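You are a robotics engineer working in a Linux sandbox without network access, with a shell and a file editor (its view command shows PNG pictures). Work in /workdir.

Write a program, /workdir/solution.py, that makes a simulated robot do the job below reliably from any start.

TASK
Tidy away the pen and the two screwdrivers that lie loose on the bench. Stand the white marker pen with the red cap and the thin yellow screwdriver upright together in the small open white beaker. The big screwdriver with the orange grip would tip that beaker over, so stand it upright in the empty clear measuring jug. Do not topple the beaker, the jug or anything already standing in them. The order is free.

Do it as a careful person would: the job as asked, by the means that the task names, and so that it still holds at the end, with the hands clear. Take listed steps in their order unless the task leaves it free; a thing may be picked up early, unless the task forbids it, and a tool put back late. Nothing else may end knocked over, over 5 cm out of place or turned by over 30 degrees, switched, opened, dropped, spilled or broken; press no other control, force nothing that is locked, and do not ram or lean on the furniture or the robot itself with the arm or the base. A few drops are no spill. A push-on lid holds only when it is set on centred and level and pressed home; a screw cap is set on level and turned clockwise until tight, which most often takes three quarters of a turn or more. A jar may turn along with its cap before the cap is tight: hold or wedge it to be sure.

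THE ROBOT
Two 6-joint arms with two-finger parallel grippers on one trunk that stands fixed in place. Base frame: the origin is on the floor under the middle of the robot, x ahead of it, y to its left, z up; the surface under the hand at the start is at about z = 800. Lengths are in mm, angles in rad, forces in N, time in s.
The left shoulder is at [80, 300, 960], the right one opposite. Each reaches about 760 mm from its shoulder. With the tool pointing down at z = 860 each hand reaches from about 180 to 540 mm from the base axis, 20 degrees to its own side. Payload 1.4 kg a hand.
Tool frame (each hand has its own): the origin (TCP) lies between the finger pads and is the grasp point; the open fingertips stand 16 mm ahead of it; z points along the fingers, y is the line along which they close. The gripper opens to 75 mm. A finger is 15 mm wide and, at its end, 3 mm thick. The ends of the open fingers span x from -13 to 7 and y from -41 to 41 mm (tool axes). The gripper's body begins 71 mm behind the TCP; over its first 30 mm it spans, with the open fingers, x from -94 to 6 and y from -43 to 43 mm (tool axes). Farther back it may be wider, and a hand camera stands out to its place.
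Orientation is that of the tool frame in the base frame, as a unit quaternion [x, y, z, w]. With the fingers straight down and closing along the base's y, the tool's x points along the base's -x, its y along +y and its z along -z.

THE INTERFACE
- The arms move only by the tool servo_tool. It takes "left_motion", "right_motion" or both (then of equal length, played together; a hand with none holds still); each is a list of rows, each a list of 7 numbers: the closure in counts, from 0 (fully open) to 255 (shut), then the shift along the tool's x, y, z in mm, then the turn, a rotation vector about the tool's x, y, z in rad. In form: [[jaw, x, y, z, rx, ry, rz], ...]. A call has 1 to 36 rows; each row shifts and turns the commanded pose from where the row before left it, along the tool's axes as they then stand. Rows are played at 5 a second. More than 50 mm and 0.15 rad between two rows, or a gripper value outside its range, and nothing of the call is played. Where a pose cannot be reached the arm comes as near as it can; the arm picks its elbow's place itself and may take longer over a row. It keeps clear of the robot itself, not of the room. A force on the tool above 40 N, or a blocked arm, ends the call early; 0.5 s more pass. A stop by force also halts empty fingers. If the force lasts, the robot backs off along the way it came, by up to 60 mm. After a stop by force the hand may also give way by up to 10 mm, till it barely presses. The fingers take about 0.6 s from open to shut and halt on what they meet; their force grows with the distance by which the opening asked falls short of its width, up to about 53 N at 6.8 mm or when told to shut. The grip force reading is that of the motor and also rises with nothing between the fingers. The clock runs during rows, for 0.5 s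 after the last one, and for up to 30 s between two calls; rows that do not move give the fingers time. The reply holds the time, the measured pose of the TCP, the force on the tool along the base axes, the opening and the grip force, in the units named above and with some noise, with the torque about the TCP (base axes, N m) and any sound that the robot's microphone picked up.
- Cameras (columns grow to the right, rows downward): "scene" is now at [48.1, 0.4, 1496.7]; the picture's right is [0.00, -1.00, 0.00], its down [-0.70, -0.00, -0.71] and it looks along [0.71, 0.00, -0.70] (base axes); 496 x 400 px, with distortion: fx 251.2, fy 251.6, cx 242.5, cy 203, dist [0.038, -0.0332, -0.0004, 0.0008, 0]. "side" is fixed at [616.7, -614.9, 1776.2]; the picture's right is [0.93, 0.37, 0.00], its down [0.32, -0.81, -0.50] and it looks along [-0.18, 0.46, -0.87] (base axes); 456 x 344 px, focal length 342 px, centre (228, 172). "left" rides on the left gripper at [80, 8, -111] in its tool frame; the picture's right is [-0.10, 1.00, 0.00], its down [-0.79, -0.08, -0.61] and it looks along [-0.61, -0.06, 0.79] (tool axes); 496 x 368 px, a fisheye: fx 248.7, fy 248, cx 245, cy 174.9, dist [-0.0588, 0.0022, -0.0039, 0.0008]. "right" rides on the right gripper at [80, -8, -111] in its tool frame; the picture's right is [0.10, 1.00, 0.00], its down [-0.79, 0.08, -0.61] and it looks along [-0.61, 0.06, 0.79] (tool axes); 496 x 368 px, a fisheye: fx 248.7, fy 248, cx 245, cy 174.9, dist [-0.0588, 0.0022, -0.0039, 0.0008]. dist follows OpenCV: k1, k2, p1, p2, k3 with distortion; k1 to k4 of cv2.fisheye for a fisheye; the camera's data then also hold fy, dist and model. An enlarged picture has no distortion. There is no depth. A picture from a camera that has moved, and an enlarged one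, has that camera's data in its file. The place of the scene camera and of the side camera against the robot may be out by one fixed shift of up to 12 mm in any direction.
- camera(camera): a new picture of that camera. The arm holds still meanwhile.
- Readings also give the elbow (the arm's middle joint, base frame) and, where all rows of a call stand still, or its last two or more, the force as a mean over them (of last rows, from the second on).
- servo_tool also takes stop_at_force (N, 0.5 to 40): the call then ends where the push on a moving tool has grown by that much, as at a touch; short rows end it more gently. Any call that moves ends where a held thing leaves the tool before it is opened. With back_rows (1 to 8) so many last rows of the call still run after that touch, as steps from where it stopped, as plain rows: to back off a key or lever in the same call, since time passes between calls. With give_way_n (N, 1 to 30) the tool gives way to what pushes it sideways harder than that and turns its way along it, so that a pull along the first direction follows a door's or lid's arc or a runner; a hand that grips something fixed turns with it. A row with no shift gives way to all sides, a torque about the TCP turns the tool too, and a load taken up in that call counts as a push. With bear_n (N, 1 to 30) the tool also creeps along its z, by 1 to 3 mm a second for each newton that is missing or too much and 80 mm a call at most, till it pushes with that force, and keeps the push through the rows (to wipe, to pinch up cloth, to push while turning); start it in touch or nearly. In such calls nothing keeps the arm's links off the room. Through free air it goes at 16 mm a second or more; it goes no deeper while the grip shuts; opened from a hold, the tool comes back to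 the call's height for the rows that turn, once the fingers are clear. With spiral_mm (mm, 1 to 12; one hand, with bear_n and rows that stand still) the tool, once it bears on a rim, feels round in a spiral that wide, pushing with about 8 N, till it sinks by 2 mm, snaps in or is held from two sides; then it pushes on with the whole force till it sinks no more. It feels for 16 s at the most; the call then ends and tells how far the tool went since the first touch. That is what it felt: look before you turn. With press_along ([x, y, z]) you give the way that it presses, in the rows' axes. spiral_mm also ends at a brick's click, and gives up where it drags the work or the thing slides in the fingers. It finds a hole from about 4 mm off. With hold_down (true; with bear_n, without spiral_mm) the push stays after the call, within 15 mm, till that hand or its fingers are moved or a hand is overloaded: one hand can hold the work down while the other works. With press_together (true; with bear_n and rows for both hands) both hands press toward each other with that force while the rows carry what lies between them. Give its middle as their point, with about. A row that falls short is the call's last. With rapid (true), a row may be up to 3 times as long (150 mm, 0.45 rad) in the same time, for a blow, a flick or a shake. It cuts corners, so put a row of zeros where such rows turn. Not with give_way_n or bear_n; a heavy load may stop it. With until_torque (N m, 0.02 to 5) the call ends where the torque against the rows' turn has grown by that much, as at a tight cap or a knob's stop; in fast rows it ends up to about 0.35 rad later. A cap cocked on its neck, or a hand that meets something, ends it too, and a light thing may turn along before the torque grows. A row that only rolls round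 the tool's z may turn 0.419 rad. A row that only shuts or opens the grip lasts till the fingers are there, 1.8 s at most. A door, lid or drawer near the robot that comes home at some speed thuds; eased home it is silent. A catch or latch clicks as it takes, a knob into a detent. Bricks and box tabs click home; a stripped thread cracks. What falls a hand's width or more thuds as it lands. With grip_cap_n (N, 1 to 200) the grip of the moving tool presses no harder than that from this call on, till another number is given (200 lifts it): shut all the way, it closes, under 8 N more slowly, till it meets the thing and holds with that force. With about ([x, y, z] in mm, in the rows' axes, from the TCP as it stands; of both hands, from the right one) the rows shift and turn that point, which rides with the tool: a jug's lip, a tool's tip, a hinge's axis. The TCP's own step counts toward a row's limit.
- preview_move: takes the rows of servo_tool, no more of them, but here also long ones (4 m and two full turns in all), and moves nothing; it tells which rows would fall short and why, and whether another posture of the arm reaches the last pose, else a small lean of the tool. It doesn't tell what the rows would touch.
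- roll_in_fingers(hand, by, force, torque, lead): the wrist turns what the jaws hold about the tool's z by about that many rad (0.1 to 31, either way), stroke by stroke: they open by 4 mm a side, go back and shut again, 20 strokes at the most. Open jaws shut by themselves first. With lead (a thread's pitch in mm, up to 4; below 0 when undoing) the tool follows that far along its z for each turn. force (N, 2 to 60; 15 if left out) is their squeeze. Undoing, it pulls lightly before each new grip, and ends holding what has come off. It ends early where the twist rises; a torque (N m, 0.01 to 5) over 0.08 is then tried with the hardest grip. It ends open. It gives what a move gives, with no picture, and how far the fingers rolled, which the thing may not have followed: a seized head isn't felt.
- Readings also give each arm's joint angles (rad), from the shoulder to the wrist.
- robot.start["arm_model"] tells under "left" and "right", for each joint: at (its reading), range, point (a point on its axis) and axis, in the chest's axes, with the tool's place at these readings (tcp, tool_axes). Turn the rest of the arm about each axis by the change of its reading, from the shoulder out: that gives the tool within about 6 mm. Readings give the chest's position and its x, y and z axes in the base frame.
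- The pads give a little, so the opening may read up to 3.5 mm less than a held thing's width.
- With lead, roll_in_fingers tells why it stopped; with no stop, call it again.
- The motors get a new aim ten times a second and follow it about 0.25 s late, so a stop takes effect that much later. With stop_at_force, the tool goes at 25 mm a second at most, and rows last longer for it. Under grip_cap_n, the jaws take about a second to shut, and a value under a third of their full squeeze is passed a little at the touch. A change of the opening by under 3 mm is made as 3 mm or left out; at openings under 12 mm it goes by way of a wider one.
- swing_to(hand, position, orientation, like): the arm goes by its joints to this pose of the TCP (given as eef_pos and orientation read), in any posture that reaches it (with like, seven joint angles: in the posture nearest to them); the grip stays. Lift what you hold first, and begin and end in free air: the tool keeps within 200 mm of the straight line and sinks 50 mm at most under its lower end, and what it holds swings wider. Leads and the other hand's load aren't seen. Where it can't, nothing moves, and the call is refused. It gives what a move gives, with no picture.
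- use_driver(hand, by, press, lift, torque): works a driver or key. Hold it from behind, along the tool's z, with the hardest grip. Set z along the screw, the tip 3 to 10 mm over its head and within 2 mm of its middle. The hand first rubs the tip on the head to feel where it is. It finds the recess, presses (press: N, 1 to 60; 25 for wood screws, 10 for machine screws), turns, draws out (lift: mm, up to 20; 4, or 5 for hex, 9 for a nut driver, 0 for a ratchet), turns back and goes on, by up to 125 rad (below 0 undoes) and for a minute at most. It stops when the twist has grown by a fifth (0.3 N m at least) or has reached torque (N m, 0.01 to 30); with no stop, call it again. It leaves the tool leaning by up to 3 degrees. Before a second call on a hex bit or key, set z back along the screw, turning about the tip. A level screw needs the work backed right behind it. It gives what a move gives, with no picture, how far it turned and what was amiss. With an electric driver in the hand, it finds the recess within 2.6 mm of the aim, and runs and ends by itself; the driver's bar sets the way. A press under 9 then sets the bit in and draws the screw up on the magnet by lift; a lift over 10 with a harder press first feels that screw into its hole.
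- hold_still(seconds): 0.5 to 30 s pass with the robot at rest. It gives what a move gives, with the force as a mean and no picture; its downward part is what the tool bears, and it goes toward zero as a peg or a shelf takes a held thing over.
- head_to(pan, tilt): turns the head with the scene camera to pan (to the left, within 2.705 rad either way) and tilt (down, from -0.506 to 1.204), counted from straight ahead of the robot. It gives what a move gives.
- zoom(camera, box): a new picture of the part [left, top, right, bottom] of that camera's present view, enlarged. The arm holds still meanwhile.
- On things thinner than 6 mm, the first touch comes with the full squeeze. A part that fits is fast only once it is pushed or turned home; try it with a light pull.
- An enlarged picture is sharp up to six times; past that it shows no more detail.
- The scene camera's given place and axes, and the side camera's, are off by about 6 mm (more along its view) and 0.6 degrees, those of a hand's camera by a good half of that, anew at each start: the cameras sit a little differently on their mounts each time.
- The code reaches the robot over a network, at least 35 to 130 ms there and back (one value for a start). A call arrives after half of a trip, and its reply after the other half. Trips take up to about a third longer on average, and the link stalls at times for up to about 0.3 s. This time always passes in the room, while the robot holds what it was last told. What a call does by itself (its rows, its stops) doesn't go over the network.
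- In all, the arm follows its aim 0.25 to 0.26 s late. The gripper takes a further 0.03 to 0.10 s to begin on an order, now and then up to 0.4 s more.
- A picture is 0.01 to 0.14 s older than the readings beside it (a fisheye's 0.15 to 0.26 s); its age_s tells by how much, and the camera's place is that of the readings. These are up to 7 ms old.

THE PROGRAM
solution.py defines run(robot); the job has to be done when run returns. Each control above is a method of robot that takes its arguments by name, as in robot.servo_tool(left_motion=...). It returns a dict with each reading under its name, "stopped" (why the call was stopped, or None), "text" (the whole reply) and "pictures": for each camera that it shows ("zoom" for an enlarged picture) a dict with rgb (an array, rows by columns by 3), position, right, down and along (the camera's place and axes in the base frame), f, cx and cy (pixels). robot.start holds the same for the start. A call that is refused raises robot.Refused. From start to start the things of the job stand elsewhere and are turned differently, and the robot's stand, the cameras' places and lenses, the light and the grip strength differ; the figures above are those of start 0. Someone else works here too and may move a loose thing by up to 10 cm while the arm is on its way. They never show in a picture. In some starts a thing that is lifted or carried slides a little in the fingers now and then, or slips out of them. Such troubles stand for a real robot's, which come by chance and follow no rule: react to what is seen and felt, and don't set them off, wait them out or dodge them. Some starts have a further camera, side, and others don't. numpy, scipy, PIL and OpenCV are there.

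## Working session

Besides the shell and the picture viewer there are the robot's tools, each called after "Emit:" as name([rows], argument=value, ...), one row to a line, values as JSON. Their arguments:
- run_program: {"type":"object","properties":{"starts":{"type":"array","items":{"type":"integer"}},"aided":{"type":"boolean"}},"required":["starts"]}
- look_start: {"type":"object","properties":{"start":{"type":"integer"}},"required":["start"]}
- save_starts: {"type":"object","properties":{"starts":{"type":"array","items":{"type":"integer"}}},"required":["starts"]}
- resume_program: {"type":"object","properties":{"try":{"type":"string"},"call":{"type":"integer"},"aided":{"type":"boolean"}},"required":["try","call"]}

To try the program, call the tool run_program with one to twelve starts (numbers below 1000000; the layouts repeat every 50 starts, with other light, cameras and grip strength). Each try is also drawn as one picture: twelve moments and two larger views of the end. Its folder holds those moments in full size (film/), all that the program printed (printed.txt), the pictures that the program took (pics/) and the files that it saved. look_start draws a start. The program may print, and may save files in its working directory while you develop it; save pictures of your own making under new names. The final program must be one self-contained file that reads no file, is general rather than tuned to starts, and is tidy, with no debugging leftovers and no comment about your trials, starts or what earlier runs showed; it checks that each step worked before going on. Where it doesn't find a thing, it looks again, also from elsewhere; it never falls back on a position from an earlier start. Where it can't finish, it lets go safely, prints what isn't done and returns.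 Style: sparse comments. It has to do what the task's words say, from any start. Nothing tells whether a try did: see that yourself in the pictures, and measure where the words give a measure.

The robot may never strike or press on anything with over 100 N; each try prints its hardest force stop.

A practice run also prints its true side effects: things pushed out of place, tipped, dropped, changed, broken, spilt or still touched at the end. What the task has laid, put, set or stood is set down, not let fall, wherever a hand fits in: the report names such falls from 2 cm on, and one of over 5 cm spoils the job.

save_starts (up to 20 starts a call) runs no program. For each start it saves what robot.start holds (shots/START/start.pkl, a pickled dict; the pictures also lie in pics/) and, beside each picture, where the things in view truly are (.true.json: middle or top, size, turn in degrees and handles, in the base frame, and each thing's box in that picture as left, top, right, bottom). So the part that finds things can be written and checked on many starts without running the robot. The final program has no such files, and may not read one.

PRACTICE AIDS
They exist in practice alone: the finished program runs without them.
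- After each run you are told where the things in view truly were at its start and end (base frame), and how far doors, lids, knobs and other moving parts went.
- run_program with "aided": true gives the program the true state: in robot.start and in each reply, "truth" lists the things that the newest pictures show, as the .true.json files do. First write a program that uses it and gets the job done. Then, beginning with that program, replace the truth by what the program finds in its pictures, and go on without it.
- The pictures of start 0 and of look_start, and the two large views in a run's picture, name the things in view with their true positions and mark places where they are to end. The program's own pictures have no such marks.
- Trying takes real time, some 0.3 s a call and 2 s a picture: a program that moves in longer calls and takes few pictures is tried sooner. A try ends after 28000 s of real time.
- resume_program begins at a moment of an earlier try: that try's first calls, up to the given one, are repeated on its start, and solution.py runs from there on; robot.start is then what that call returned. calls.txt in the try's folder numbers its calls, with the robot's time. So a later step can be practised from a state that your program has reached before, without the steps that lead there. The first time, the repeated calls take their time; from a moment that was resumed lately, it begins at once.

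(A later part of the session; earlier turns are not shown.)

```bash
cd /workdir/dev; cat p3_plan.py
```

```text
# ---------------------------------------------------------------- planning

HOVER = 18  # of a rod's tip over the rim
APPROACH = 50  # of the hand over a lying rod
SAG = 10  # of a moving hand below its command


@dataclass
class Grasp:
    hand: str
    rod: Rod
    P: np.ndarray  # with the fingertips on the bench
    R: np.ndarray
    slant: float
    cost: float
    later_cost: float = 0.0  # of standing the rod up from this grasp
    lay_at: tuple = None  # tool pose for laying the rod down again, where it can't be stood up from this grasp

    @property
    def held(self):
        return self.rod.relative_to(self.P, self.R)

    @property
    def total(self):
        return self.cost + self.later_cost

    def following(self, rod):
        """The same grasp on the rod where it has now been seen."""
        spin = turn_between(self.rod.axis, rod.axis)
        return replace(self, rod=rod, P=rod.tip + spin @ (self.P - self.rod.tip), R=spin @ self.R)


@dataclass
class Placing:
    held: Rod  # in the tool frame
    rod: Rod  # as it stands when it is let go, counted from the vessel's foot
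    way: np.ndarray  # the line along which it comes down, per mm of height
    R: np.ndarray
    cost: float
    push: np.ndarray = None  # the way in which the rod that is there already has to be tipped first

    def pose(self, foot, height):
        """Tool pose with the rod's tip so high over the floor of a vessel at 'foot'."""
        R = turn_between(self.R @ self.held.axis, self.rod.axis) @ self.R
        return foot + self.rod.tip + height * self.way - R @ self.held.tip, R


def shortfall(value, wanted):
    return max(0.0, 1 - value / wanted) ** 2


def far_side(y):
    """The side of a vessel that is out of the way of a hand that comes from this y."""
    return level(-np.sign(y) * rad(60))


def grasp_opening(shape):
    return 2 * shape.radius + 30


def release_opening(shape):
    return min(3.7 * shape.radius + 12, FULL_OPENING)


def grasp_pose(rod, s, slant, roll):
    """Tool pose for taking a lying rod at s from its tip, with the fingertips on the bench."""
    to_tip = -unit(rod.axis * (1, 1, 0))
    R = tool_axes(to_tip, turn(roll * to_tip) @ -UP, slant)
    tips = np.array([(x, y * (rod.shape.radius + 2), 16) for x in (-6, 6) for y in (-1, 1)])
    height = BENCH - (tips @ R[2]).min()
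    centre = rod.at(s)
    return centre + R[:, 2] * (height - centre[2]) / R[2, 2], R


def hidden_share(eye, points, centres, radii):
    """The share of these points that the balls hide from an eye."""
    rays = unit(points - eye)
    along = (centres - eye) @ rays.T
    off = np.sqrt(np.maximum(((centres - eye) ** 2).sum(1)[:, None] - along ** 2, 0))
    before = (along > 0) & (along < np.linalg.norm(points - eye, axis=1))
    return np.mean((before & (off < radii[:, None] + 6)).any(0))


class World:
    """What is known to be where, and the plans that follow from it."""

    def __init__(self, arms):
        self.arms = arms
        self.rods = {}
        self.vessels = {}
        self.keep_off = []  # room for a rod that was just let go and may lean any way
        self.failed = []  # (rod's name, hand, tool axes) of what didn't work out
        self.bench = None
        self.eye = None

    def shift(self, by):
        self.rods = {name: rod.moved(by) for name, rod in self.rods.items()}
        self.vessels = {name: vessel.moved(by) for name, vessel in self.vessels.items()}
        self.bench.origin = self.bench.origin + by

    def standing_in(self, vessel):
        return [rod for rod in self.rods.values() if vessel.holds(rod)]

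    def wariness(self, shape, hand, R):
        """Cost of doing much the same again as what has failed."""
        return sum(2 * np.exp(-(angle_between(R, axes) / 0.25) ** 2)
                   for *who, axes in self.failed if who == [shape.name, hand])

    def gap(self, hand, centres, radii, skip=()):
        """Least distance of these balls from the known things and from the other arm."""
        things = [t for name, t in {**self.rods, **self.vessels}.items() if name not in skip] + self.keep_off
        other, other_radii = self.arms[OTHER[hand]].balls()
        wide = other_radii > 8
        apart = np.linalg.norm(centres[:, None] - other[wide], axis=2) - other_radii[wide] - 15
        return (np.min([apart.min(1)] + [t.distance(centres) for t in things], axis=0) - radii).min()

    def over_clutter(self, centres, radii):
        """How far these balls may reach into the unknown things that stand on the bench."""
        if self.bench is None:
            return 0.0
        near = self.bench.look_up(self.bench.to_clutter, centres) < radii + 8
        return np.max(BENCH + 55 - (centres[:, 2] - radii)[near], initial=0.0)

    def stance_cost(self, hand, P, R, opening, skip, least_margin=0.07):
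        """Cost of having the hand at a lying rod, and of the way down to it; inf where it can't be."""
        low, high = inverse(hand, P - 6 * UP, R), inverse(hand, P + APPROACH * UP, R)
        margin = min(joint_margin(low), joint_margin(high))
        if margin < least_margin:
            return np.inf
        centres, radii = arm_balls(hand, low, opening)
        gap = min(self.gap(hand, centres + lift * UP, radii, skip) for lift in (6, 30, APPROACH))
        body = np.linalg.norm(centres - P, axis=1) > 70
        floor = (centres[body, 2] + 6 - radii[body]).min() - BENCH
        if gap < 2 or floor < 6:
            return np.inf
        return (2 * shortfall(margin, 0.25) + 5 * shortfall(gap, 20) + 2 * shortfall(floor, 22)
                + self.over_clutter(centres[body] + 6 * UP, radii[body]) / 15
                + self.over_clutter(centres[~body] + 6 * UP, radii[~body]) / 40)

    def grasps(self, rod, s, slants):
        found = []
        for hand, slant, roll in product(SIDE, rad(slants), (0, 6, -6, 12, -12, 18, -18, 25, -25)):
            P, R = grasp_pose(rod, s, slant, rad(roll))
            cost = self.stance_cost(hand, P, R, grasp_opening(rod.shape), (rod.shape.name,))
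            cost += (roll / (6 + 1.2 * rod.shape.radius)) ** 2 + self.wariness(rod.shape, hand, R)
            if cost < np.inf:
                found.append(Grasp(hand, rod, P, R, slant, cost))
        return sorted(found, key=lambda g: g.cost)

    def stands(self, shape):
        """Ways for a rod to stand in its vessel, leaning almost on the rim, each with its cost and its way in."""
        vessel = self.vessels[shape.goes_in]
        mates = [rod for rod in self.rods.values() if rod.shape.goes_in == vessel.name and rod.shape.name != shape.name]
        company = [rod for rod in mates if vessel.holds(rod)]
        out_of_the_way = [far_side(rod.tip[1]) for rod in mates if not vessel.holds(rod)]

        def apart(points):
            return np.min([np.full(len(points), np.inf)] + [rod.distance(points) for rod in company], axis=0)

        compass = level(rad(np.arange(0, 360, 30)))
        spots = np.vstack([np.zeros(3)] + [r * compass for r in (4, 8, 11, 14)])
        mouth = vessel.rim + spots
        entry = mouth[np.argmax(np.minimum(vessel.room(mouth), apart(mouth)))]
        spots = spots[vessel.room(vessel.foot + spots) > shape.radius_at(3)]
        found = []
        for toward in compass if vessel.handle is None else compass[compass @ vessel.handle > -0.8]:
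            options, own_spot = [], (vessel.reach(shape) - vessel.depth * np.tan(rad(vessel.lean))) * toward
            for tip in vessel.foot + vessel.floor * UP + (spots if company else [own_spot]):
                rod, way = vessel.leaning(shape, tip, toward), (entry - tip) / vessel.depth
                centres, radii = rod.balls()
                free = min((apart(centres + h * way) - radii).min() for h in (0, 20, 40, 60))
                outward = np.degrees(np.arctan2(rod.axis @ toward, rod.axis[2]))
                lean = np.degrees(np.arccos(rod.axis[2]))
                if not company:
                    options.append((sum(2 * (1 - toward @ away) for away in out_of_the_way), rod, way))
                elif free > -4 and lean < 24:
                    cost = 5 * shortfall(free, 8) + 0.5 * ((outward - 10) / 8) ** 2 + ((lean - outward) / 12) ** 2
                    options.append((cost, rod, way))
            if options:
                found.append(min(options, key=lambda option: option[0]))
        return sorted(found, key=lambda option: option[0])

    def placing(self, hand, held, like=None):
        """The best way to stand a held rod (given in the tool frame) in its vessel, or None.

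        Tool axes near to 'like' are preferred. A rod that is badly in the way is to be tipped aside first.
        """
        vessel = self.vessels[held.shape.goes_in]
        best = self.placing_as_it_is(hand, held, like)
        for rod in self.standing_in(vessel) if not best or best.cost > 7 else ():
            after, push = copy(self), far_side(SIDE[hand])
            after.rods = {**self.rods, rod.shape.name: vessel.leaning(rod.shape, rod.tip, push)}
            other = after.placing_as_it_is(hand, held, like)
            if other and (not best or other.cost + 4 < best.cost):
                best = replace(other, cost=other.cost + 4, push=push)
        return best

    def placing_as_it_is(self, hand, held, like):
        shape = held.shape
        vessel = self.vessels[shape.goes_in]
        own = tool_axes(-held.axis, UP, 0)
        best = None
        for stand_cost, rod, way in self.stands(shape):
            hover = (vessel.depth + HOVER) * way
            for heading in rad(np.arange(-120, 121, 12)):
                R = tool_axes(-rod.axis, level(heading), 0) @ own.T
                P = rod.tip - R @ held.tip
                low, high = inverse(hand, P, R), inverse(hand, P + hover + 12 * UP, R)
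                margin = min(joint_margin(low), joint_margin(high))
                if margin < 0.1:
                    continue
                cost = stand_cost + 2 * shortfall(margin, 0.4) + 1.2 * (1 - unit(rod.axis[:2]) @ level(heading)[:2])
                cost += self.wariness(shape, hand, R) + (0 if like is None else 1.5 * angle_between(like, R))
                if best and cost > best.cost:
                    continue
                centres, radii = arm_balls(hand, low, release_opening(shape))
                shut = arm_balls(hand, low, 2 * shape.radius)[0]
                swept = [shut + h * way for h in (0, 20, 45)] + [centres + h * UP for h in (0, 25)]
                gap = self.gap(hand, np.vstack(swept), np.tile(radii, len(swept)), (shape.name,))
                floor = (centres[:, 2] - radii).min() - BENCH
                if gap < 4 or floor < 8:
                    continue
                hidden = max(hidden_share(self.eye, points, centres + hover, radii)
                             for points in (rod.at(np.linspace(0, shape.grip - 25, 8)) + hover, vessel.corners()))
                cost += (5 * shortfall(gap, 18) + 2 * shortfall(floor, 35) + self.over_clutter(centres, radii) / 15
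                         + 2 * hidden + 6 * hidden ** 2)
                if not best or cost < best.cost:
                    best = Placing(held, rod.moved(-vessel.foot), way, R, cost)
        return best

    def lookouts(self, hand, vessel, rod):
        """Tool poses, best first, from which a hand sees a vessel and a rod from another side than the head does."""
        points = np.vstack([vessel.corners(), rod.at(np.linspace(0, rod.shape.grip - 25, 12))])
        others = [self.arms[OTHER[hand]]] + [thing for thing in self.vessels.values() if thing is not vessel]
        in_the_way = [np.concatenate(part) for part in zip(*(thing.balls() for thing in others))]
        found = []
        for heading, slope, distance in product(-SIDE[hand] * rad(np.arange(20, 111, 10)), rad([15, 25, 35, 45]),
                                                np.array([250, 320]) + vessel.height):
            ray = np.cos(slope) * level(heading) - np.sin(slope) * UP
            eye = vessel.rim - distance * ray
            R = tool_axes(-UP, level(heading), np.arcsin(unit(eye - vessel.foot)[2]) + rad(12))
            P = eye - R @ HAND_CAMERA
            q = inverse(hand, P, R)
            if joint_margin(q) < 0.1:
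                continue
            centres, radii = arm_balls(hand, q, FULL_OPENING)
            gap = min(self.gap(hand, centres, radii), (centres[:, 2] - radii).min() - BENCH - 50)
            if gap > 35:
                cost = (3 * hidden_share(eye, points, *in_the_way) + 8 * hidden_share(self.eye, points, centres, radii)
                        + 2 * (ray @ unit(vessel.rim - self.eye)) ** 2 + 2 * shortfall(gap, 90) + distance / 1000)
                found.append((cost, P, R))
        return [pose for _, *pose in sorted(found, key=lambda f: f[0])]

    def direct_grasp(self, rod):
        """The best grasp from which the rod can be stood in its vessel, or None."""
        best = None
        for way in [rod, rod.reversed()] if rod.shape.either_end else [rod]:
            tried = set()
            for grasp in self.grasps(way, way.shape.grip, (5, 12, 19, 26)):
                if (grasp.hand, grasp.slant) in tried or (best and grasp.cost > best.total):
                    continue
                tried.add((grasp.hand, grasp.slant))
                if placing := self.placing(grasp.hand, grasp.held):
                    grasp.later_cost = placing.cost + 0.5 * way.shape.turned
                    best = grasp if not best or grasp.total < best.total else best
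        return best

    def places_to_lay(self, rod):
        """Free places on the bench from which the rod can be stood up, best first, as (cost, offset, spin)."""
        shape, pivot = rod.shape, rod.at(rod.shape.carry[0])
        placings = {hand: [self.placing(hand, rod.relative_to(*grasp_pose(rod, shape.grip, rad(slant), 0)))
                           for slant in (5, 19)] for hand in SIDE}
        later = {hand: min((p.cost for p in found if p), default=np.inf) for hand, found in placings.items()}
        places = []
        for shift in [np.array([x, y, 0.0]) for x in range(-160, 161, 40) for y in range(-320, 321, 40)]:
            for yaw in rad(np.arange(-180, 180, 20)):
                spin = turn(yaw * UP)
                offset = pivot + shift - spin @ pivot
                laid = rod.moved(offset, spin)
                centres, radii = laid.balls()
                bare = np.min(self.bench.look_up(self.bench.to_anything, centres) - radii)
                for hand in SIDE if bare > 20 else ():
                    margin = joint_margin(inverse(hand, *grasp_pose(laid, shape.grip, rad(12), 0)))
                    if margin > 0.12 and (room := min(bare, self.gap(hand, centres, radii, (shape.name,)))) > 20:
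                        cost = 6 * shortfall(room, 75) + 2 * shortfall(margin, 0.35) + np.linalg.norm(shift) / 250
                        places.append((later[hand], cost + 0.05 * abs(yaw), offset, spin))
        return [place[1:] for place in sorted(places, key=lambda p: p[0] + p[1]) if place[0] < np.inf]

    def turning_grasp(self, rod):
        """A grasp that lays the rod down again where it can be taken for standing it up, or None."""
        shape = rod.shape
        slants = (-30, -20, -10, 0, 10, 20, 30)
        grasps = [replace(g, cost=g.cost + 2 * g.slant ** 2 + 0.4 * rank) for rank, s in enumerate(shape.carry)
                  for g in self.grasps(rod, s, slants) + self.grasps(rod.reversed(), shape.length - s, slants)]
        grasps = [g for hand in SIDE for g in sorted((g for g in grasps if g.hand == hand), key=lambda g: g.cost)[:12]]
        best, checks = None, 0
        for cost, offset, spin in self.places_to_lay(rod) if grasps else ():
            options = [replace(g, lay_at=(offset + spin @ g.P, spin @ g.R)) for g in grasps]
            for g in options:
                g.later_cost = cost + self.stance_cost(g.hand, *g.lay_at, grasp_opening(shape), (shape.name,))
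            grasp = min(options, key=lambda g: g.total)
            if grasp.total < (best.total if best else np.inf):
                checks += 1
                if after := self.direct_grasp(rod.moved(offset, spin)):
                    grasp.later_cost += after.total
                    best = grasp if not best or grasp.total < best.total else best
            if checks > (5 if best else 20):
                break
        return best

    def clearance(self, hand, q, opening, held):
        """The room round an arm and its load, allowing for sag and for the doubt about the load's far end."""
        centres, radii = arm_balls(hand, q, opening)
        if held:
            more, more_radii = held.balls()
            P, R, _ = forward(hand, q)
            centres = np.vstack([centres, P + more @ R.T])
            radii = np.r_[radii, more_radii + 0.07 * np.linalg.norm(more, axis=1)]
        centres = centres - SAG * UP
        return min(self.gap(hand, centres, radii, (held.shape.name,) if held else ()),
                   (centres[:, 2] - radii).min() - BENCH, 30 - self.over_clutter(centres, radii) / 2)

    def stand_off(self, hand, P, R, held):
        """A place near P with room to spare, for as long as the held rod hasn't been measured against its vessel."""
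        corners, opening = self.vessels[held.shape.goes_in].corners(), 2 * held.shape.radius

        def merit(place):
            q = inverse(hand, place, R)
            if joint_margin(q) < 0.05:
                return -np.inf
            hidden = hidden_share(self.eye, corners, *arm_balls(hand, q, opening))
            return self.clearance(hand, q, opening, held) + 0.1 * np.linalg.norm(place - P) - 40 * hidden ** 2

        return max((P + up * UP - back * unit(R[:, 2] * (1, 1, 0)) for back in (0, 25, 45) for up in (0, 15, 30)),
                   key=merit)

    def route(self, hand, start, goal, opening, held=None):
        """Joint-space waypoints from start to goal that keep the arm and its load clear."""
        ends = [(q, self.clearance(hand, q, opening, held)) for q in (start, goal)]

        def lack(stops, bearable):
            """By how much the way misses the gap that is wanted, which grows from either end."""
            worst = 0.0
            for a, b in zip(stops, stops[1:]):
                for q in np.linspace(a, b, int(np.abs(b - a).max() / 0.04) + 2):
                    wanted = min(22, *(gap - 3 + 50 * np.abs(q - end).max() for end, gap in ends))
                    gap = self.clearance(hand, q, opening, held)
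                    worst = max(worst, wanted - gap, np.inf if gap < min(wanted - 2, 4) else 0)
                    if worst >= bearable:
                        return worst
            return worst

        def detours():
            yield []
            for by in (0.12, 0.25, 0.4, 0.6, 0.85):
                a, b = (q + by * np.array([0, -0.6, -0.4, 0.3, 0, 0]) for q in (start, goal))
                yield from ([(a + b) / 2], [a], [b], [a, b], [a, np.r_[a[0], b[1:]], b], [a, np.r_[b[0], a[1:]], b])
            rng = np.random.default_rng(0)
            for spread in np.linspace(0.1, 0.5, 120):
                yield [q + spread * (rng.normal(size=6) * 0.6 - (0, 0.5, 0.3, 0, 0, 0)) for q in (start, goal)]

        best, least = None, np.inf
        for via in detours():
            stops = [start, *(np.clip(q, JOINT_MIN + 0.08, JOINT_MAX - 0.08) for q in via), goal]
            if (worst := lack(stops, least)) < least:
                best, least = stops[1:], worst
                if least < 3:
                    break
        if best is None:
            raise Setback(f"no clear way for the {hand} arm")
        return best
```

```bash
cd /workdir/dev; cat p1_geom.py
```

```text
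"""Stand a marker pen and a thin screwdriver in a beaker, and a big screwdriver in a jug."""
from collections import Counter
from contextlib import suppress
from copy import copy
from dataclasses import dataclass, replace
from functools import cached_property
from itertools import product

import cv2
import numpy as np
from scipy import ndimage
from scipy.spatial.transform import Rotation

BENCH = 800.0
UP = np.array([0.0, 0.0, 1.0])
LEVEL = np.eye(3)[:2]
SIDE = {"left": 1.0, "right": -1.0}
OTHER = {"left": "right", "right": "left"}
rad = np.radians


class Setback(Exception):
    """A step did not work out; the job may be taken up again after a fresh look."""


def unit(v):
    v = np.asarray(v, float)
    return v / np.linalg.norm(v, axis=-1, keepdims=True)


def level(angle):
    angle = np.asarray(angle, float)
    return np.stack([np.cos(angle), np.sin(angle), np.zeros_like(angle)], -1)


def turn(rotvec):
    return Rotation.from_rotvec(rotvec).as_matrix()


def turn_between(a, b):
    """The least rotation that takes direction a to direction b."""
    normal = np.cross(a, b)
    size = np.linalg.norm(normal)
    return turn(normal / max(size, 1e-9) * np.arctan2(size, a @ b))


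def angle_between(R0, R1):
    return Rotation.from_matrix(R0.T @ R1).magnitude()


def segment_distance(points, a, b):
    t = np.clip((points - a) @ (b - a) / ((b - a) @ (b - a)), 0, 1)
    return np.linalg.norm(points - a - t[..., None] * (b - a), axis=-1)


# ---------------------------------------------------------------- the things

COLOUR_WEIGHT = {"red": 1.0, "yellow": 1.0, "orange": 1.0, "white": 0.7, "black": 0.5, "steel": 0.45, "wire": 1.2}


@dataclass(frozen=True)
class Shape:
    """A long round thing: sections of one colour, each with its outline as (distance from the tip, radius)."""
    name: str
    sections: tuple
    landmark: tuple  # the colour that is easiest to find, and how far from the tip its middle lies
    grip: float  # where it is held for standing it up, from the end that goes down
    carry: tuple  # where it may be held for laying it elsewhere, best first
    goes_in: str
    either_end: bool = False
    turned: bool = False

    @cached_property
    def outline(self):
        return np.array([point for _, points in self.sections for point in points], float)

    @property
    def length(self):
        return self.outline[-1, 0]

    @property
    def radius(self):
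        return self.outline[:, 1].max()

    def radius_at(self, s):
        return np.interp(s, *self.outline.T)

    def held_up(self):
        """Against grey things and behind a clear wall, steel shows only as a thin line."""
        return replace(self, sections=tuple(("wire" if c == "steel" else c, points) for c, points in self.sections))

    def reversed(self):
        sections = tuple((colour, tuple((self.length - s, r) for s, r in points[::-1]))
                         for colour, points in self.sections[::-1])
        return replace(self, sections=sections, landmark=(self.landmark[0], self.length - self.landmark[1]),
                       turned=not self.turned)


PEN = Shape("marker pen", (("red", ((0, 7.3), (1, 8.3), (9, 8.3))),
                           ("white", ((9, 8.5), (86.5, 8.5))),
                           ("red", ((89, 9), (130, 9), (135, 6)))),
            landmark=("red", 112), grip=108, carry=(90, 62, 35), goes_in="beaker", either_end=True)
THIN = Shape("thin screwdriver", (("steel", ((0, 0.8), (7, 1.6), (50, 1.6))),
                                  ("yellow", ((50, 2.5), (58, 5.4), (127, 5.4), (129, 4)))),
             landmark=("yellow", 90), grip=105, carry=(88, 68, 115), goes_in="beaker")
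BIG = Shape("big screwdriver", (("steel", ((0, 1.5), (6, 3), (97.5, 3))),
                                ("orange", ((97.5, 7), (100.5, 11.5), (107, 12.4), (120, 12))),
                                ("black", ((120, 12), (140, 16), (165, 16.5), (179.5, 16.5))),
                                ("orange", ((179.5, 16.5), (190, 16.2), (197, 13), (203, 5)))),
            landmark=("orange", 109), grip=172, carry=(146, 172), goes_in="jug")
SHAPES = (PEN, THIN, BIG)


@dataclass
class Rod:
    shape: Shape
    tip: np.ndarray
    axis: np.ndarray  # from the tip toward the other end

    def at(self, s):
        return self.tip + np.multiply.outer(s, self.axis)

    def moved(self, P, R=np.eye(3)):
        return Rod(self.shape, P + R @ self.tip, R @ self.axis)

    def relative_to(self, P, R):
        return Rod(self.shape, R.T @ (self.tip - P), R.T @ self.axis)

    @property
    def pinch(self):
        """For a rod given in the tool frame: how far from its tip the fingers hold it."""
        return -self.tip[0] / self.axis[0]

    def reversed(self):
        return Rod(self.shape.reversed(), self.at(self.shape.length), -self.axis)

    def balls(self):
        s = np.linspace(2, self.shape.length - 2, 18)
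        return self.at(s), self.shape.radius_at(s)

    def distance(self, points):
        s = np.clip((points - self.tip) @ self.axis, 0, self.shape.length)
        radius = np.maximum(self.shape.radius_at(s - 6), self.shape.radius_at(s + 6))
        return np.linalg.norm(points - self.at(s), axis=-1) - radius


@dataclass
class Vessel:
    name: str
    colour: str
    height: float
    foot_radius: float
    rim_radius: float
    floor: float
    wall: float
    leeway: float  # left between a rod and the rim when the rod is let go
    lean: float  # of the first rod when it is let go, in degrees: enough to make it settle on that side
    foot: np.ndarray = None
    handle: np.ndarray = None  # level direction of the handle; the spout is opposite

    @property
    def rim(self):
        return self.foot + self.height * UP

    @property
    def depth(self):
        return self.height - self.floor

    @property
    def clear(self):
        return self.colour == "haze"

    def moved(self, by):
        return replace(self, foot=self.foot + by)

    def radius_at(self, z):
        return np.interp(z - BENCH, [0, self.height], [self.foot_radius, self.rim_radius])

    def corners(self):
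        ring = self.rim_radius * level(np.arange(8) * np.pi / 4)
        return np.vstack([self.foot + ring, self.rim + ring])

    def balls(self):
        heights = np.arange(0.2, 1, 0.3) * self.height
        return self.foot + heights[:, None] * UP, self.radius_at(BENCH + heights)

    def holds(self, rod):
        return rod.axis[2] > 0.7 and self.distance(rod.tip[None])[0] < 0

    def room(self, points):
        """Distance of points from the inner wall; unlimited above the rim."""
        free = self.radius_at(points[:, 2]) - self.wall - np.hypot(*(points - self.foot)[:, :2].T)
        return free + np.maximum(points[:, 2] - self.rim[2], 0) * 2

    def reach(self, shape):
        """How far from the middle a rod's axis passes the rim when the rod all but leans on it."""
        return self.rim_radius - self.wall - self.leeway - shape.radius_at(self.depth)

    def leaning(self, shape, tip, toward):
        return Rod(shape, tip, unit(self.rim + self.reach(shape) * toward - tip))

    def distance(self, points):
        out = np.hypot(*(points - self.foot)[:, :2].T) - self.radius_at(points[:, 2])
        over = points[:, 2] - self.rim[2]
        d = np.hypot(np.maximum(out, 0), np.maximum(over, 0)) + np.minimum(np.maximum(out, over), 0)
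        if self.handle is not None:
            knee = self.rim + 94 * self.handle - 18 * UP
            for a, b in ((knee - 40 * self.handle, knee), (knee, knee - 95 * UP),
                         (self.rim - 8 * UP, self.rim - 8 * UP - 66 * self.handle)):
                d = np.minimum(d, segment_distance(points, a, b) - 9)
        return d


BEAKER = Vessel("beaker", "white", 68, 22, 24, floor=3, wall=2, leeway=2.8, lean=10.5)
JUG = Vessel("jug", "haze", 145, 49, 60, floor=11, wall=3, leeway=10, lean=11.5)


# ---------------------------------------------------------------- the arm

BASE = np.array([60.0, 300.0, 960.0])  # of the left arm; the right one is its mirror image
SHOULDER, UPPER_ARM, FOREARM, ELBOW_BEND, WRIST_LINK = 20.0, 264.0, 252.3, 0.2402, 73.9
WRIST_TO_TCP = np.array([44.0, 0.0, 166.3])
JOINT_MIN = np.array([-2.58, -1.53, 0.5, -1.535, 0.035, -2.059])  # the elbow is kept short of straight
JOINT_MAX = np.array([3.01, 2.05, 3.05, 1.535, 3.106, 2.059])
PARKED = np.array([-1.1, 0.22, 1.43, 1.35, np.pi / 2, 0.0])
FULL_OPENING = 75.0
HAND_CAMERA = np.array([80.0, 0.0, -111.0])


def mirror(hand):
    return np.diag([1.0, SIDE[hand], 1.0])


def forward(hand, q):
    """Tool position and axes for these joint angles, and balls that cover the arm's links."""
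    out, across = level(-q[0]), level(np.pi / 2 - q[0])

    def pitched(angle):
        return np.sin(angle) * out + np.cos(angle) * UP

    elbow = BASE + SHOULDER * out + UPPER_ARM * pitched(q[1])
    knuckle = elbow + FOREARM * pitched(q[1] + q[2] - ELBOW_BEND)
    link, hinge = pitched(q[1:4].sum()), pitched(q[1:4].sum() - np.pi / 2)
    wrist = knuckle + WRIST_LINK * link
    z = np.sin(q[4]) * link - np.cos(q[4]) * across
    x = np.sin(q[5]) * np.cross(z, hinge) - np.cos(q[5]) * hinge
    R, M = np.c_[x, np.cross(z, x), z], mirror(hand)
    links = np.array([wrist + 45 * hinge, knuckle + 25 * hinge, knuckle]
                     + [knuckle + t * (elbow - knuckle) for t in (0.25, 0.5, 0.75, 1)])
    return M @ (wrist + R @ WRIST_TO_TCP), M @ R @ M, links @ M


def inverse(hand, P, R):
    """Joint angles (elbow up) for a tool pose, or None beyond the arm's length."""
    M = mirror(hand)
    R = M @ R @ M
    wrist = M @ P - R @ WRIST_TO_TCP - BASE
    heading = np.arctan2(wrist[1], wrist[0])
    out, across = level(heading), level(heading + np.pi / 2)
    x, z = R[:, 0], R[:, 2]
    pitch = np.arctan2(z @ out, z[2]) % (2 * np.pi)
    r = wrist @ out - SHOULDER - WRIST_LINK * np.sin(pitch)
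    h = wrist[2] - WRIST_LINK * np.cos(pitch)
    cosine = (r * r + h * h - UPPER_ARM ** 2 - FOREARM ** 2) / (2 * UPPER_ARM * FOREARM)
    if abs(cosine) > 1:
        return None
    bend = np.arccos(cosine)
    lift = np.arctan2(r, h) - np.arctan2(FOREARM * np.sin(bend), UPPER_ARM + FOREARM * cosine)
    hinge = np.sin(pitch) * UP - np.cos(pitch) * out
    return np.array([-heading, lift, bend + ELBOW_BEND, pitch - lift - bend - ELBOW_BEND,
                     np.arccos(np.clip(-z @ across, -1, 1)), np.arctan2(x @ np.cross(z, hinge), -x @ hinge)])


def joint_margin(q):
    return -1.0 if q is None else min((q - JOINT_MIN).min(), (JOINT_MAX - q).min())


def hand_balls(hand, opening):
    """Balls in the tool frame that cover the gripper, wider far from the TCP, where the pose is less sure."""
    outline = [(6, 16), (6, 2), (6, -15), (6, -35), (6, -55), (6, -71), (-7, 16), (-14, 8), (-22, 0), (-31, -9),
               (-41, -19), (-58, -37), (-73, -47), (-88, -57), (-98, -71), (-8, -5), (-20, -30), (-45, -60)]
    balls = [(x, side * (opening / 2 + 1.5 + thick * (16 - z)), z, 1.5)
             for x, z in outline for side in (-1, 1) for thick in (0.07, 0.36)]
    balls += [(x, y, -88, 17) for x in (-86, -60, -34, -8) for y in (-34, 0, 34)]
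    balls += [(-44, 0, -130, 32), (-44, 0, -166, 38), (83, 8 * SIDE[hand], -118, 18)]
    balls += [(x, 4 * SIDE[hand], -120, 9) for x in (10, 30, 50)]
    balls = np.array(balls)
    reach = np.linalg.norm(balls[:, :3], axis=1)
    return balls[:, :3], balls[:, 3] + np.clip(0.07 * (reach - 20), 0, 10)


def arm_balls(hand, q, opening):
    P, R, links = forward(hand, q)
    centres, radii = hand_balls(hand, opening)
    return np.vstack([P + centres @ R.T, links]), np.r_[radii, np.full(len(links), 48.0)]


def tool_axes(to_tip, ahead, slant):
    """Tool axes for holding a rod: the fingers point 'ahead', slanted toward its tip, the camera on the tip's side."""
    ahead = unit(ahead - (ahead @ to_tip) * to_tip)
    z = np.sin(slant) * to_tip + np.cos(slant) * ahead
    x = np.cos(slant) * to_tip - np.sin(slant) * ahead
    return np.c_[x, np.cross(z, x), z]


class Arm:
    """Moves one hand, and keeps track of the pose it was last told."""

    def __init__(self, robot, hand):
        self.robot, self.hand = robot, hand
        self.take_reading(robot.start)
        self.aim = self.P, self.R
        self.opening = self.width
        self.held = None  # the rod in the fingers, in the tool frame
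        self.droop = 0.0  # how much lower the hand was last seen to be than it reads

    def take_reading(self, reply):
        self.P = np.array(reply[self.hand + "_eef_pos"], float)
        self.R = Rotation.from_quat(reply[self.hand + "_orientation"]).as_matrix()
        self.q = np.delete(np.array(reply[self.hand + "_joint angles"], float), 2)
        self.width = float(reply[self.hand + "_width"])

    def balls(self):
        return arm_balls(self.hand, self.q, self.width)

    def follow(self, poses):
        closure = float(np.clip(255 * (1 - self.opening / FULL_OPENING), 0, 255))
        for first in range(0, len(poses), 36):
            rows, before = [], self.aim
            for P, R in poses[first:first + 36]:
                P0, R0 = self.aim
                rows.append([closure, *map(float, R0.T @ (P - P0)),
                             *map(float, Rotation.from_matrix(R0.T @ R).as_rotvec())])
                self.aim = P, R
            try:
                reply = self.robot.servo_tool(**{self.hand + "_motion": rows})
            except self.robot.Refused as refusal:
                self.aim = before
                raise Setback(f"a move of the {self.hand} arm was refused: {refusal}") from refusal
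            self.take_reading(reply)
            if reply["stopped"] or "out of reach" in reply["text"]:
                self.aim = self.P, self.R
                raise Setback(f"the {self.hand} arm was held up: {reply['stopped'] or 'out of reach'}")

    def glide(self, pose_at, step):
        """Follows pose_at(0..1) with a soft start and end, in rows of at most about 'step' mm."""
        probe = [pose_at(t) for t in np.linspace(0, 1, 13)]
        longest = max(max(np.linalg.norm(b[0] - a[0]), 330 * angle_between(a[1], b[1]))
                      for a, b in zip(probe, probe[1:]))
        n = int(np.ceil(12 * longest * np.pi / 2 / step)) or 1
        self.follow([pose_at((1 - np.cos(np.pi * k / n)) / 2) for k in range(1, n + 1)])

    def straight(self, P, R=None, step=25):
        P0, R0 = self.aim
        spin = np.zeros(3) if R is None else Rotation.from_matrix(R @ R0.T).as_rotvec()
        self.glide(lambda t: (P0 + t * (P - P0), turn(t * spin) @ R0), step)

    def shift(self, by, step=25):
        self.straight(self.aim[0] + by, step=step)

    def swing(self, q, step=40):
        q0 = inverse(self.hand, *self.aim)
        if q0 is None:
            self.straight(*forward(self.hand, self.q)[:2])
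            q0 = self.q
        self.glide(lambda t: forward(self.hand, q0 + t * (q - q0))[:2], step)

    def can_shift(self, by):
        return joint_margin(inverse(self.hand, self.aim[0] + by, self.aim[1])) > 0

    def settle(self, P, within, goes=6):
        """The joints are soft and sticky: aims off until the reading is at P."""
        for _ in range(goes):
            error, aimed_off = P - self.P, self.aim[0] - self.P
            if np.linalg.norm(error) < within or np.linalg.norm(aimed_off) > 25 or not self.can_shift(error):
                break
            self.shift(error)

    def descend(self, P, way=UP, stop=-18):
        """Goes down the line through P until the arm stalls or is down to 'stop'. Heights are counted from P."""
        sunk, free = [], True
        for _ in range(45):
            height, patience = self.P[2] - P[2], 2 if self.P[2] - self.aim[0][2] > 10 else 4
            if height < stop + 1.5 or (len(sunk) > patience and np.mean(sunk[-patience:]) < 1.1):
                break
            step = min(np.clip(height - 7, 4, 14) if free else 4, max(height - stop, 3))
            aside = P + height * way / way[2] - self.P
            self.shift(0.7 * free * aside - step * way / way[2], 12)
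            sunk.append(height + P[2] - self.P[2])
            free = sunk[-1] > 0.5 * step
        return self.P[2] - P[2]

    def rise(self, by):
        """Goes straight up, so far or as far as the arm reaches."""
        heights = np.linspace(0, by, 9) + self.P[2] - self.aim[0][2]
        self.shift(max((h for h in heights if self.can_shift(h * UP)), default=heights[0]) * UP, 14)

    def rest(self):
        self.follow([self.aim])

    def set_opening(self, opening):
        self.opening = float(opening)
        self.follow([self.aim] * 4)

    def let_go(self, opening):
        self.set_opening(opening)
        self.held = None

    @property
    def loaded(self):
        return self.held is not None and self.width > 4

    @property
    def parked(self):
        return np.abs(self.q - PARKED).max() < 0.15
```

```bash
cd /workdir/dev; cat ob.sh; cat t21.py; ls ../runs | tail; ./ob.sh 029_start120 1 400 200 | tail -90
```

```text
#!/bin/bash
# ob.sh 017_start9 [from] [to]: log without survey fits
grep -vE "find_vessel|find_lying|fit_standing|withdraw|PRINT" /workdir/runs/$1/out.txt | sed -e 's/  */ /g' -e 's/screwdriver//g' -e 's/dtip \[[^]]*\]//' | sed -n "${2:-1},${3:-400}p" | cut -c1-${4:-190}
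exec(open('/workdir/dev/base.py').read())
L=load(sys.argv[1]); last=None
for i,e in enumerate(L):
    T=e['truth']; 
    if 'concentrate beaker' not in T: continue
    s=[(n[:4],[round(c) for c in T[n]['centre']],round(T[n].get('tilt',0))) for n in sys.argv[2].split(',') if n in T]
    if s!=last: print(i,e['t'],e['tag'],s)
    last=s
026_start136
029_start1021
029_start1026
029_start103
029_start116
029_start118
029_start120
029_start137
029_start74
030_start74
[ 262.3 #267] check_vessel jug q 0.52 d [ 1.1 -5.7 0. ] at [472.8 -86.1 800. ] err [ -8.6 -52.1] #134
[ 262.3 #269] aim_camera jug q 0.49 turn [1.6 0.5 2.5] range 21.1 #135
[ 262.3 #269] locate big  q 0.37 d [2.4 3.8 1.4] ang 3.8 relerr [ 3. 67.8 14.4] tip [ -5.3 17.8 165.1] ax [0.21, 0.04] views 2 #136
[ 267.6 #276] check_vessel jug q 0.65 d [-5.7 5.7 0. ] at [464.7 -84.2 800. ] err [-12.7 -53.4] #137
[ 267.6 #278] aim_camera jug q 0.29 turn [3.6 1.6 2.6] range 12.5 #138
[ 267.6 #278] locate big  q 0.19 d [ 3.1 -14.7 0. ] ang 3.2 relerr [ 7.3 47. 13.3] tip [ 8.3 -30.9 165.4] ax [0.17, 0.15] views 1 #139
[ 267.6 #278] steer 152 views 0 droop 2.2 (0.8s)
[ 267.6 #278] lower_in SETBACK the big  doesn't come to rest over the jug
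[ 267.6 #279] check_vessel beaker q 0.71 d [-0.7 0.1 0. ] at [463.2 80.6 800. ] err [ -8.8 -52.4] #140
[ 267.6 #280] check_vessel jug q 0.64 d [ 0. -0.8 0. ] at [464.8 -84.9 800. ] err [-12.7 -54.2] #141
[ 275.1 #286] aim_camera jug q 0.31 turn [1.9 3.5 3.8] range 10.2 #142
[ 277.2 #290] aim_camera jug q 0.57 turn [1.2 2.1 4.5] range 24.3 #143
[ 278.2 #292] see_in_hand big  q 0.72 d [-0.1 0.1 -0.6] ang 0.7 err [-3.2 11.6 13.3] #144
[ 278.2 #293] check_vessel jug q 0.64 d [-0. 0.7 0. ] at [464.7 -84.2 800. ] err [-12.7 -53.4] #145
[ 278.2 #295] aim_camera jug q 0.42 turn [1.2 2.7 4.2] range 13.3 #146
[ 278.2 #295] locate big  q 0.36 d [-10.5 -16.3 13. ] ang 4.4 relerr [ 3.3 52.9 21.3] tip [-51.5 -14.9 204.3] ax [0.17, -0.01] views 2 #147
[ 280.1 #296] bring_over_vessel pinch 174.8 droop -9.0 cost 1.37 spot [ 4.9 0. 11. ] axis [0.2, 0.0, 0.98] way [-0.04, 0.0, 1.0] z [0.83, -0.01, -0.55] shift [ -0.4 -38.2 0. ] (0.9s)
[ 280.1 #297] check_vessel jug q 0.64 d [-0.5 0.1 0. ] at [474.8 -67.8 800. ] err [ -2.7 -37. ] #148
[ 280.1 #299] aim_camera jug q 0.57 turn [0.5 1.4 2.4] range 19.7 #149
[ 280.1 #299] locate big  q 0.32 d [-2.9 -1.4 -9. ] ang 3.4 relerr [ 2.5 43.5 11.3] tip [-11.1 -15. 159.2] ax [0.21, 0.07] views 2 #150
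[ 280.1 #299] steer 152 views 0 droop -9.0 (0.2s)
[ 280.1 #299] lower_in SETBACK the big  doesn't come to rest over the jug
[ 280.1 #300] check_vessel beaker q 0.71 d [-0.2 0.1 0. ] at [473.6 96.9 800. ] err [ 1.6 -36.1] #151
[ 280.1 #301] check_vessel jug q 0.65 d [ 0.3 -0.8 0. ] at [475.1 -68.6 800. ] err [ -2.4 -37.8] #152
[ 288.7 #307] aim_camera jug q 0.62 turn [-0.2 0.9 1.6] range 22.2 #153
[ 289.6 #309] see_in_hand big  q 0.73 d [ 2.3 -0.7 0. ] ang 2.2 err [-2.2 -5.2 15.4] #154
[ 289.6 #310] check_vessel jug q 0.66 d [0.4 0.7 0. ] at [475.4 -67.8 800. ] err [ -2. -37.1] #155
[ 289.6 #312] aim_camera jug q 0.49 turn [1.2 1.6 1.4] range 12.1 #156
[ 289.6 #312] locate big  q 0.37 d [ 7.6 15.5 8.4] ang 3.5 relerr [ 7.8 42.6 19.9] tip [ -8. -41.5 211.2] ax [0.23, 0.06] views 2 #157
[ 291.6 #313] bring_over_vessel pinch 174.4 droop -4.4 cost 1.31 spot [ 4.3 2.5 11. ] axis [0.17, 0.1, 0.98] way [-0.03, -0.02, 1.0] z [0.23, 0.89, -0.41] shift [ -8.1 -53.7 0. ] (0.8s)
[ 291.6 #314] check_vessel jug q 0.65 d [-0.2 0. 0. ] at [467.6 -83.3 800. ] err [ -9.9 -52.6] #158
[ 291.6 #316] aim_camera jug q 0.50 turn [1.6 2. 3. ] range 24.3 #159
[ 291.6 #316] locate big  q 0.34 d [-3.2 -0. -6.5] ang 4.0 relerr [ 1.1 52.1 15. ] tip [ -8.3 7. 156.7] ax [0.21, 0.04] views 2 #160
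[ 291.6 #316] steer 152 views 0 droop -4.4 (0.2s)
[ 291.6 #316] lower_in SETBACK the big  doesn't come to rest over the jug
[ 291.6 #316] stand SETBACK the big  doesn't come to rest over the jug
[ 308.1 #323] see_in_hand big  q 0.72 d [1.1 0.7 0.1] ang 1.8 err [ 3.3 -10.5 3.1] #161
[ 317.2 #334] descend height -6.7 off [-1.2 1.8 -6.7] lag [ 0.8 -3.3 -14.9] (0.0s)
[ 319.5 #336] set_opening 63 -> width 62.9 (0.0s)
[ 319.5 #336] lay (0.2s)
[ 335.6 #348] survey left ['big '] shift [ 0.5 -4.4 0. ] (2.0s)
[ 335.6 #348] choose_grasp big  right turned=False slant 5 cost 0.00 later 1.46 lay None (0.5s)
[ 343.5 #352] see_below big  q 0.87 d [ 9.1 -5. 7.6] ang 3.7 err [ 6.1 -6.3 9.1] #173
[ 343.5 #352] see_below big  q 0.87 d [ 9. -5. 7.7] ang 3.8 err [ 6.1 -6.2 9.2] #174
[ 346.4 #356] see_below big  q 0.86 d [ 0.5 -2.3 0.5] ang 0.6 err [ 6.8 -8.5 9.7] #175
[ 346.4 #356] see_below big  q 0.86 d [ 0.5 -2.4 0.5] ang 0.7 err [ 6.9 -8.5 9.7] #176
[ 347.7 #358] check_vessel beaker q 0.69 d [-0.2 0.1 0. ] at [480.7 122.2 800. ] err [ 8.7 -10.8] #177
[ 347.7 #359] check_vessel jug q 0.63 d [-0.1 -0. 0. ] at [482.1 -43.1 800. ] err [ 4.6 -12.4] #178
[ 347.7 #359] come_over (1.7s)
[ 355.3 #368] descend height -6.7 off [ 1.6 -0.7 -6.7] lag [ -4.4 3.8 -13.2] (0.0s)
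[ 356.0 #370] reach_down big  q 0.89 d [-2.3 1.4 6.7] ang 0.3 err [ 4.4 -7.1 9.9] #179
[ 357.7 #371] set_opening 0 -> width 32.7 (0.0s)
[ 360.4 #374] see_in_hand big  q 0.66 d [-2.4 5.1 0.1] ang 8.8 err [ 2.9 -6.1 1.6] #180
[ 360.4 #374] pick pinch 176.0 at [ 0. -0.2 -0.1] axis [-0.99, 0.15, -0.08] w 32.7 (0.2s)
[ 360.4 #375] check_vessel beaker q 0.67 d [ 0.5 -0.2 0. ] at [481.2 122.1 800. ] err [ 9.2 -10.9] #181
[ 360.4 #376] check_vessel jug q 0.62 d [-0. -0.1 0. ] at [482. -43.2 800. ] err [ 4.6 -12.4] #182
[ 379.6 #383] aim_camera jug q 0.64 turn [-1.6 2.8 1.1] range 11.4 #183
[ 380.5 #385] see_in_hand big  q 0.63 d [ 0.5 -0.5 0.1] ang 2.3 err [-9.3 -0.8 18.7] #184
[ 380.5 #386] check_vessel jug q 0.63 d [-0. 0.5 0. ] at [482. -42.7 800. ] err [ 4.5 -11.9] #185
[ 380.5 #388] aim_camera jug q 0.61 turn [-1.2 2. 0.8] range 10.1 #186
[ 380.5 #388] locate big  q 0.49 d [ 18.2 -14.1 -18.2] ang 3.2 relerr [ 8.3 -1. -4.3] tip [-10.6 -42.8 183.1] ax [0.19, -0.05] views 2 #187
[ 382.9 #389] bring_over_vessel pinch 175.6 droop 22.2 cost 1.40 spot [ 4.3 2.5 11. ] axis [0.17, 0.1, 0.98] way [-0.03, -0.02, 1.0] z [0.46, 0.83, -0.31] shift [-11.8 1.2 0. ] (1.0s)
[ 382.9 #390] check_vessel jug q 0.68 d [-0.1 0.2 0. ] at [463.7 -28.4 800. ] err [-13.8 2.4] #188
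[ 382.9 #392] aim_camera jug q 0.61 turn [-1.5 1.1 2.8] range 8.7 #189
[ 382.9 #392] locate big  q 0.52 d [ 0.7 -1.4 -1.4] ang 0.6 relerr [ 9.3 0. -5.9] tip [ -5. -8.1 169. ] ax [0.2, 0.1] views 2 #190
[ 388.9 #400] check_vessel jug q 0.65 d [ 0.3 -0.2 0. ] at [463.3 -27.1 800. ] err [-14.2 3.6] #191
[ 388.9 #402] aim_camera jug q 0.61 turn [-1.6 0.9 2.7] range 7.0 #192
[ 388.9 #402] locate big  q 0.50 d [ 1.1 1.9 -1.6] ang 0.6 relerr [10. 0.4 -7.1] tip [ -1.2 2.6 160.6] ax [0.19, 0.1] views 2 #193
[ 388.9 #402] steer 152 views 2 droop 25.1 (0.6s)
[ 394.9 #408] descend height 73.2 off [-3.5 -1.5 73.2] lag [ 0.5 0.8 10.7] (0.0s)
[ 394.9 #409] check_vessel jug q 0.67 d [ 0.1 -0.1 0. ] at [462.2 -29.1 800. ] err [-15.2 1.7] #194
[ 394.9 #411] aim_camera jug q 0.52 turn [-1.6 1.3 3.2] range 2.7 #195
[ 394.9 #411] locate big  q 0.65 d [-4.9 1.6 4. ] ang 0.7 relerr [ 6.4 1.2 -3.8] tip [-7.1 0.1 89.1] ax [0.19, 0.11] views 2 #196
[ 397.6 #415] check_vessel jug q 0.62 d [-0.3 -0.1 0. ] at [466.8 -30.8 800. ] err [-10.7 -0.1] #197
[ 397.6 #417] aim_camera jug q 0.57 turn [-1.7 1.8 2.6] range 3.7 #198
[ 397.6 #417] locate big  q 0.64 d [-0.6 -0.4 -0. ] ang 0.2 relerr [ 5.9 1.4 -3.4] tip [ 2.6 1.8 83.4] ax [0.19, 0.11] views 2 #199
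[ 397.6 #417] steer 74 views 2 droop 21.1 (0.6s)
[ 403.5 #423] descend height 7.4 off [0.7 0.3 7.4] lag [ 0.7 1.1 -0.9] (0.0s)
[ 403.5 #424] check_vessel jug q 0.69 d [ 0.6 -0.1 0. ] at [468. -30.5 800. ] err [-9.5 0.3] #200
[ 403.5 #426] aim_camera jug q 0.55 turn [-1.5 -0.2 1.4] range 7.8 #201
[ 403.5 #426] locate big  q 0.58 d [2. 0.8 1.1] ang 1.0 relerr [ 6.3 1.6 -2.6] tip [ 4.1 1.7 20.2] ax [0.19, 0.11] views 2 #202
[ 403.5 #426] steer 7 views 2 droop 20.0 (0.3s)
[ 407.7 #431] descend height -1.4 off [ 2.5 1.7 -1.4] lag [ -1.1 -0. -10.9] (0.0s)
[ 407.7 #432] check_vessel jug q 0.67 d [-0.3 -0.5 0. ] at [465.6 -31.8 800. ] err [-11.9 -1. ] #203
[ 407.7 #434] aim_camera jug q 0.56 turn [-1.8 2.9 3.4] range 2.1 #204
[ 407.7 #434] locate big  q 0.61 d [-4.2 1. 2.1] ang 1.9 relerr [ 3.8 3.2 -1.4] tip [11.6 5. 10.4] ax [0.12, 0.1] views 2 #205
[ 407.7 #434] lower_in (1.7s)
[ 409.8 #435] set_opening 73 -> width 73.0 (0.0s)
[ 409.8 #435] stand (2.7s)
[ 429.5 #446] survey left [] shift [ 2. -6.5 0. ] (1.3s)
```

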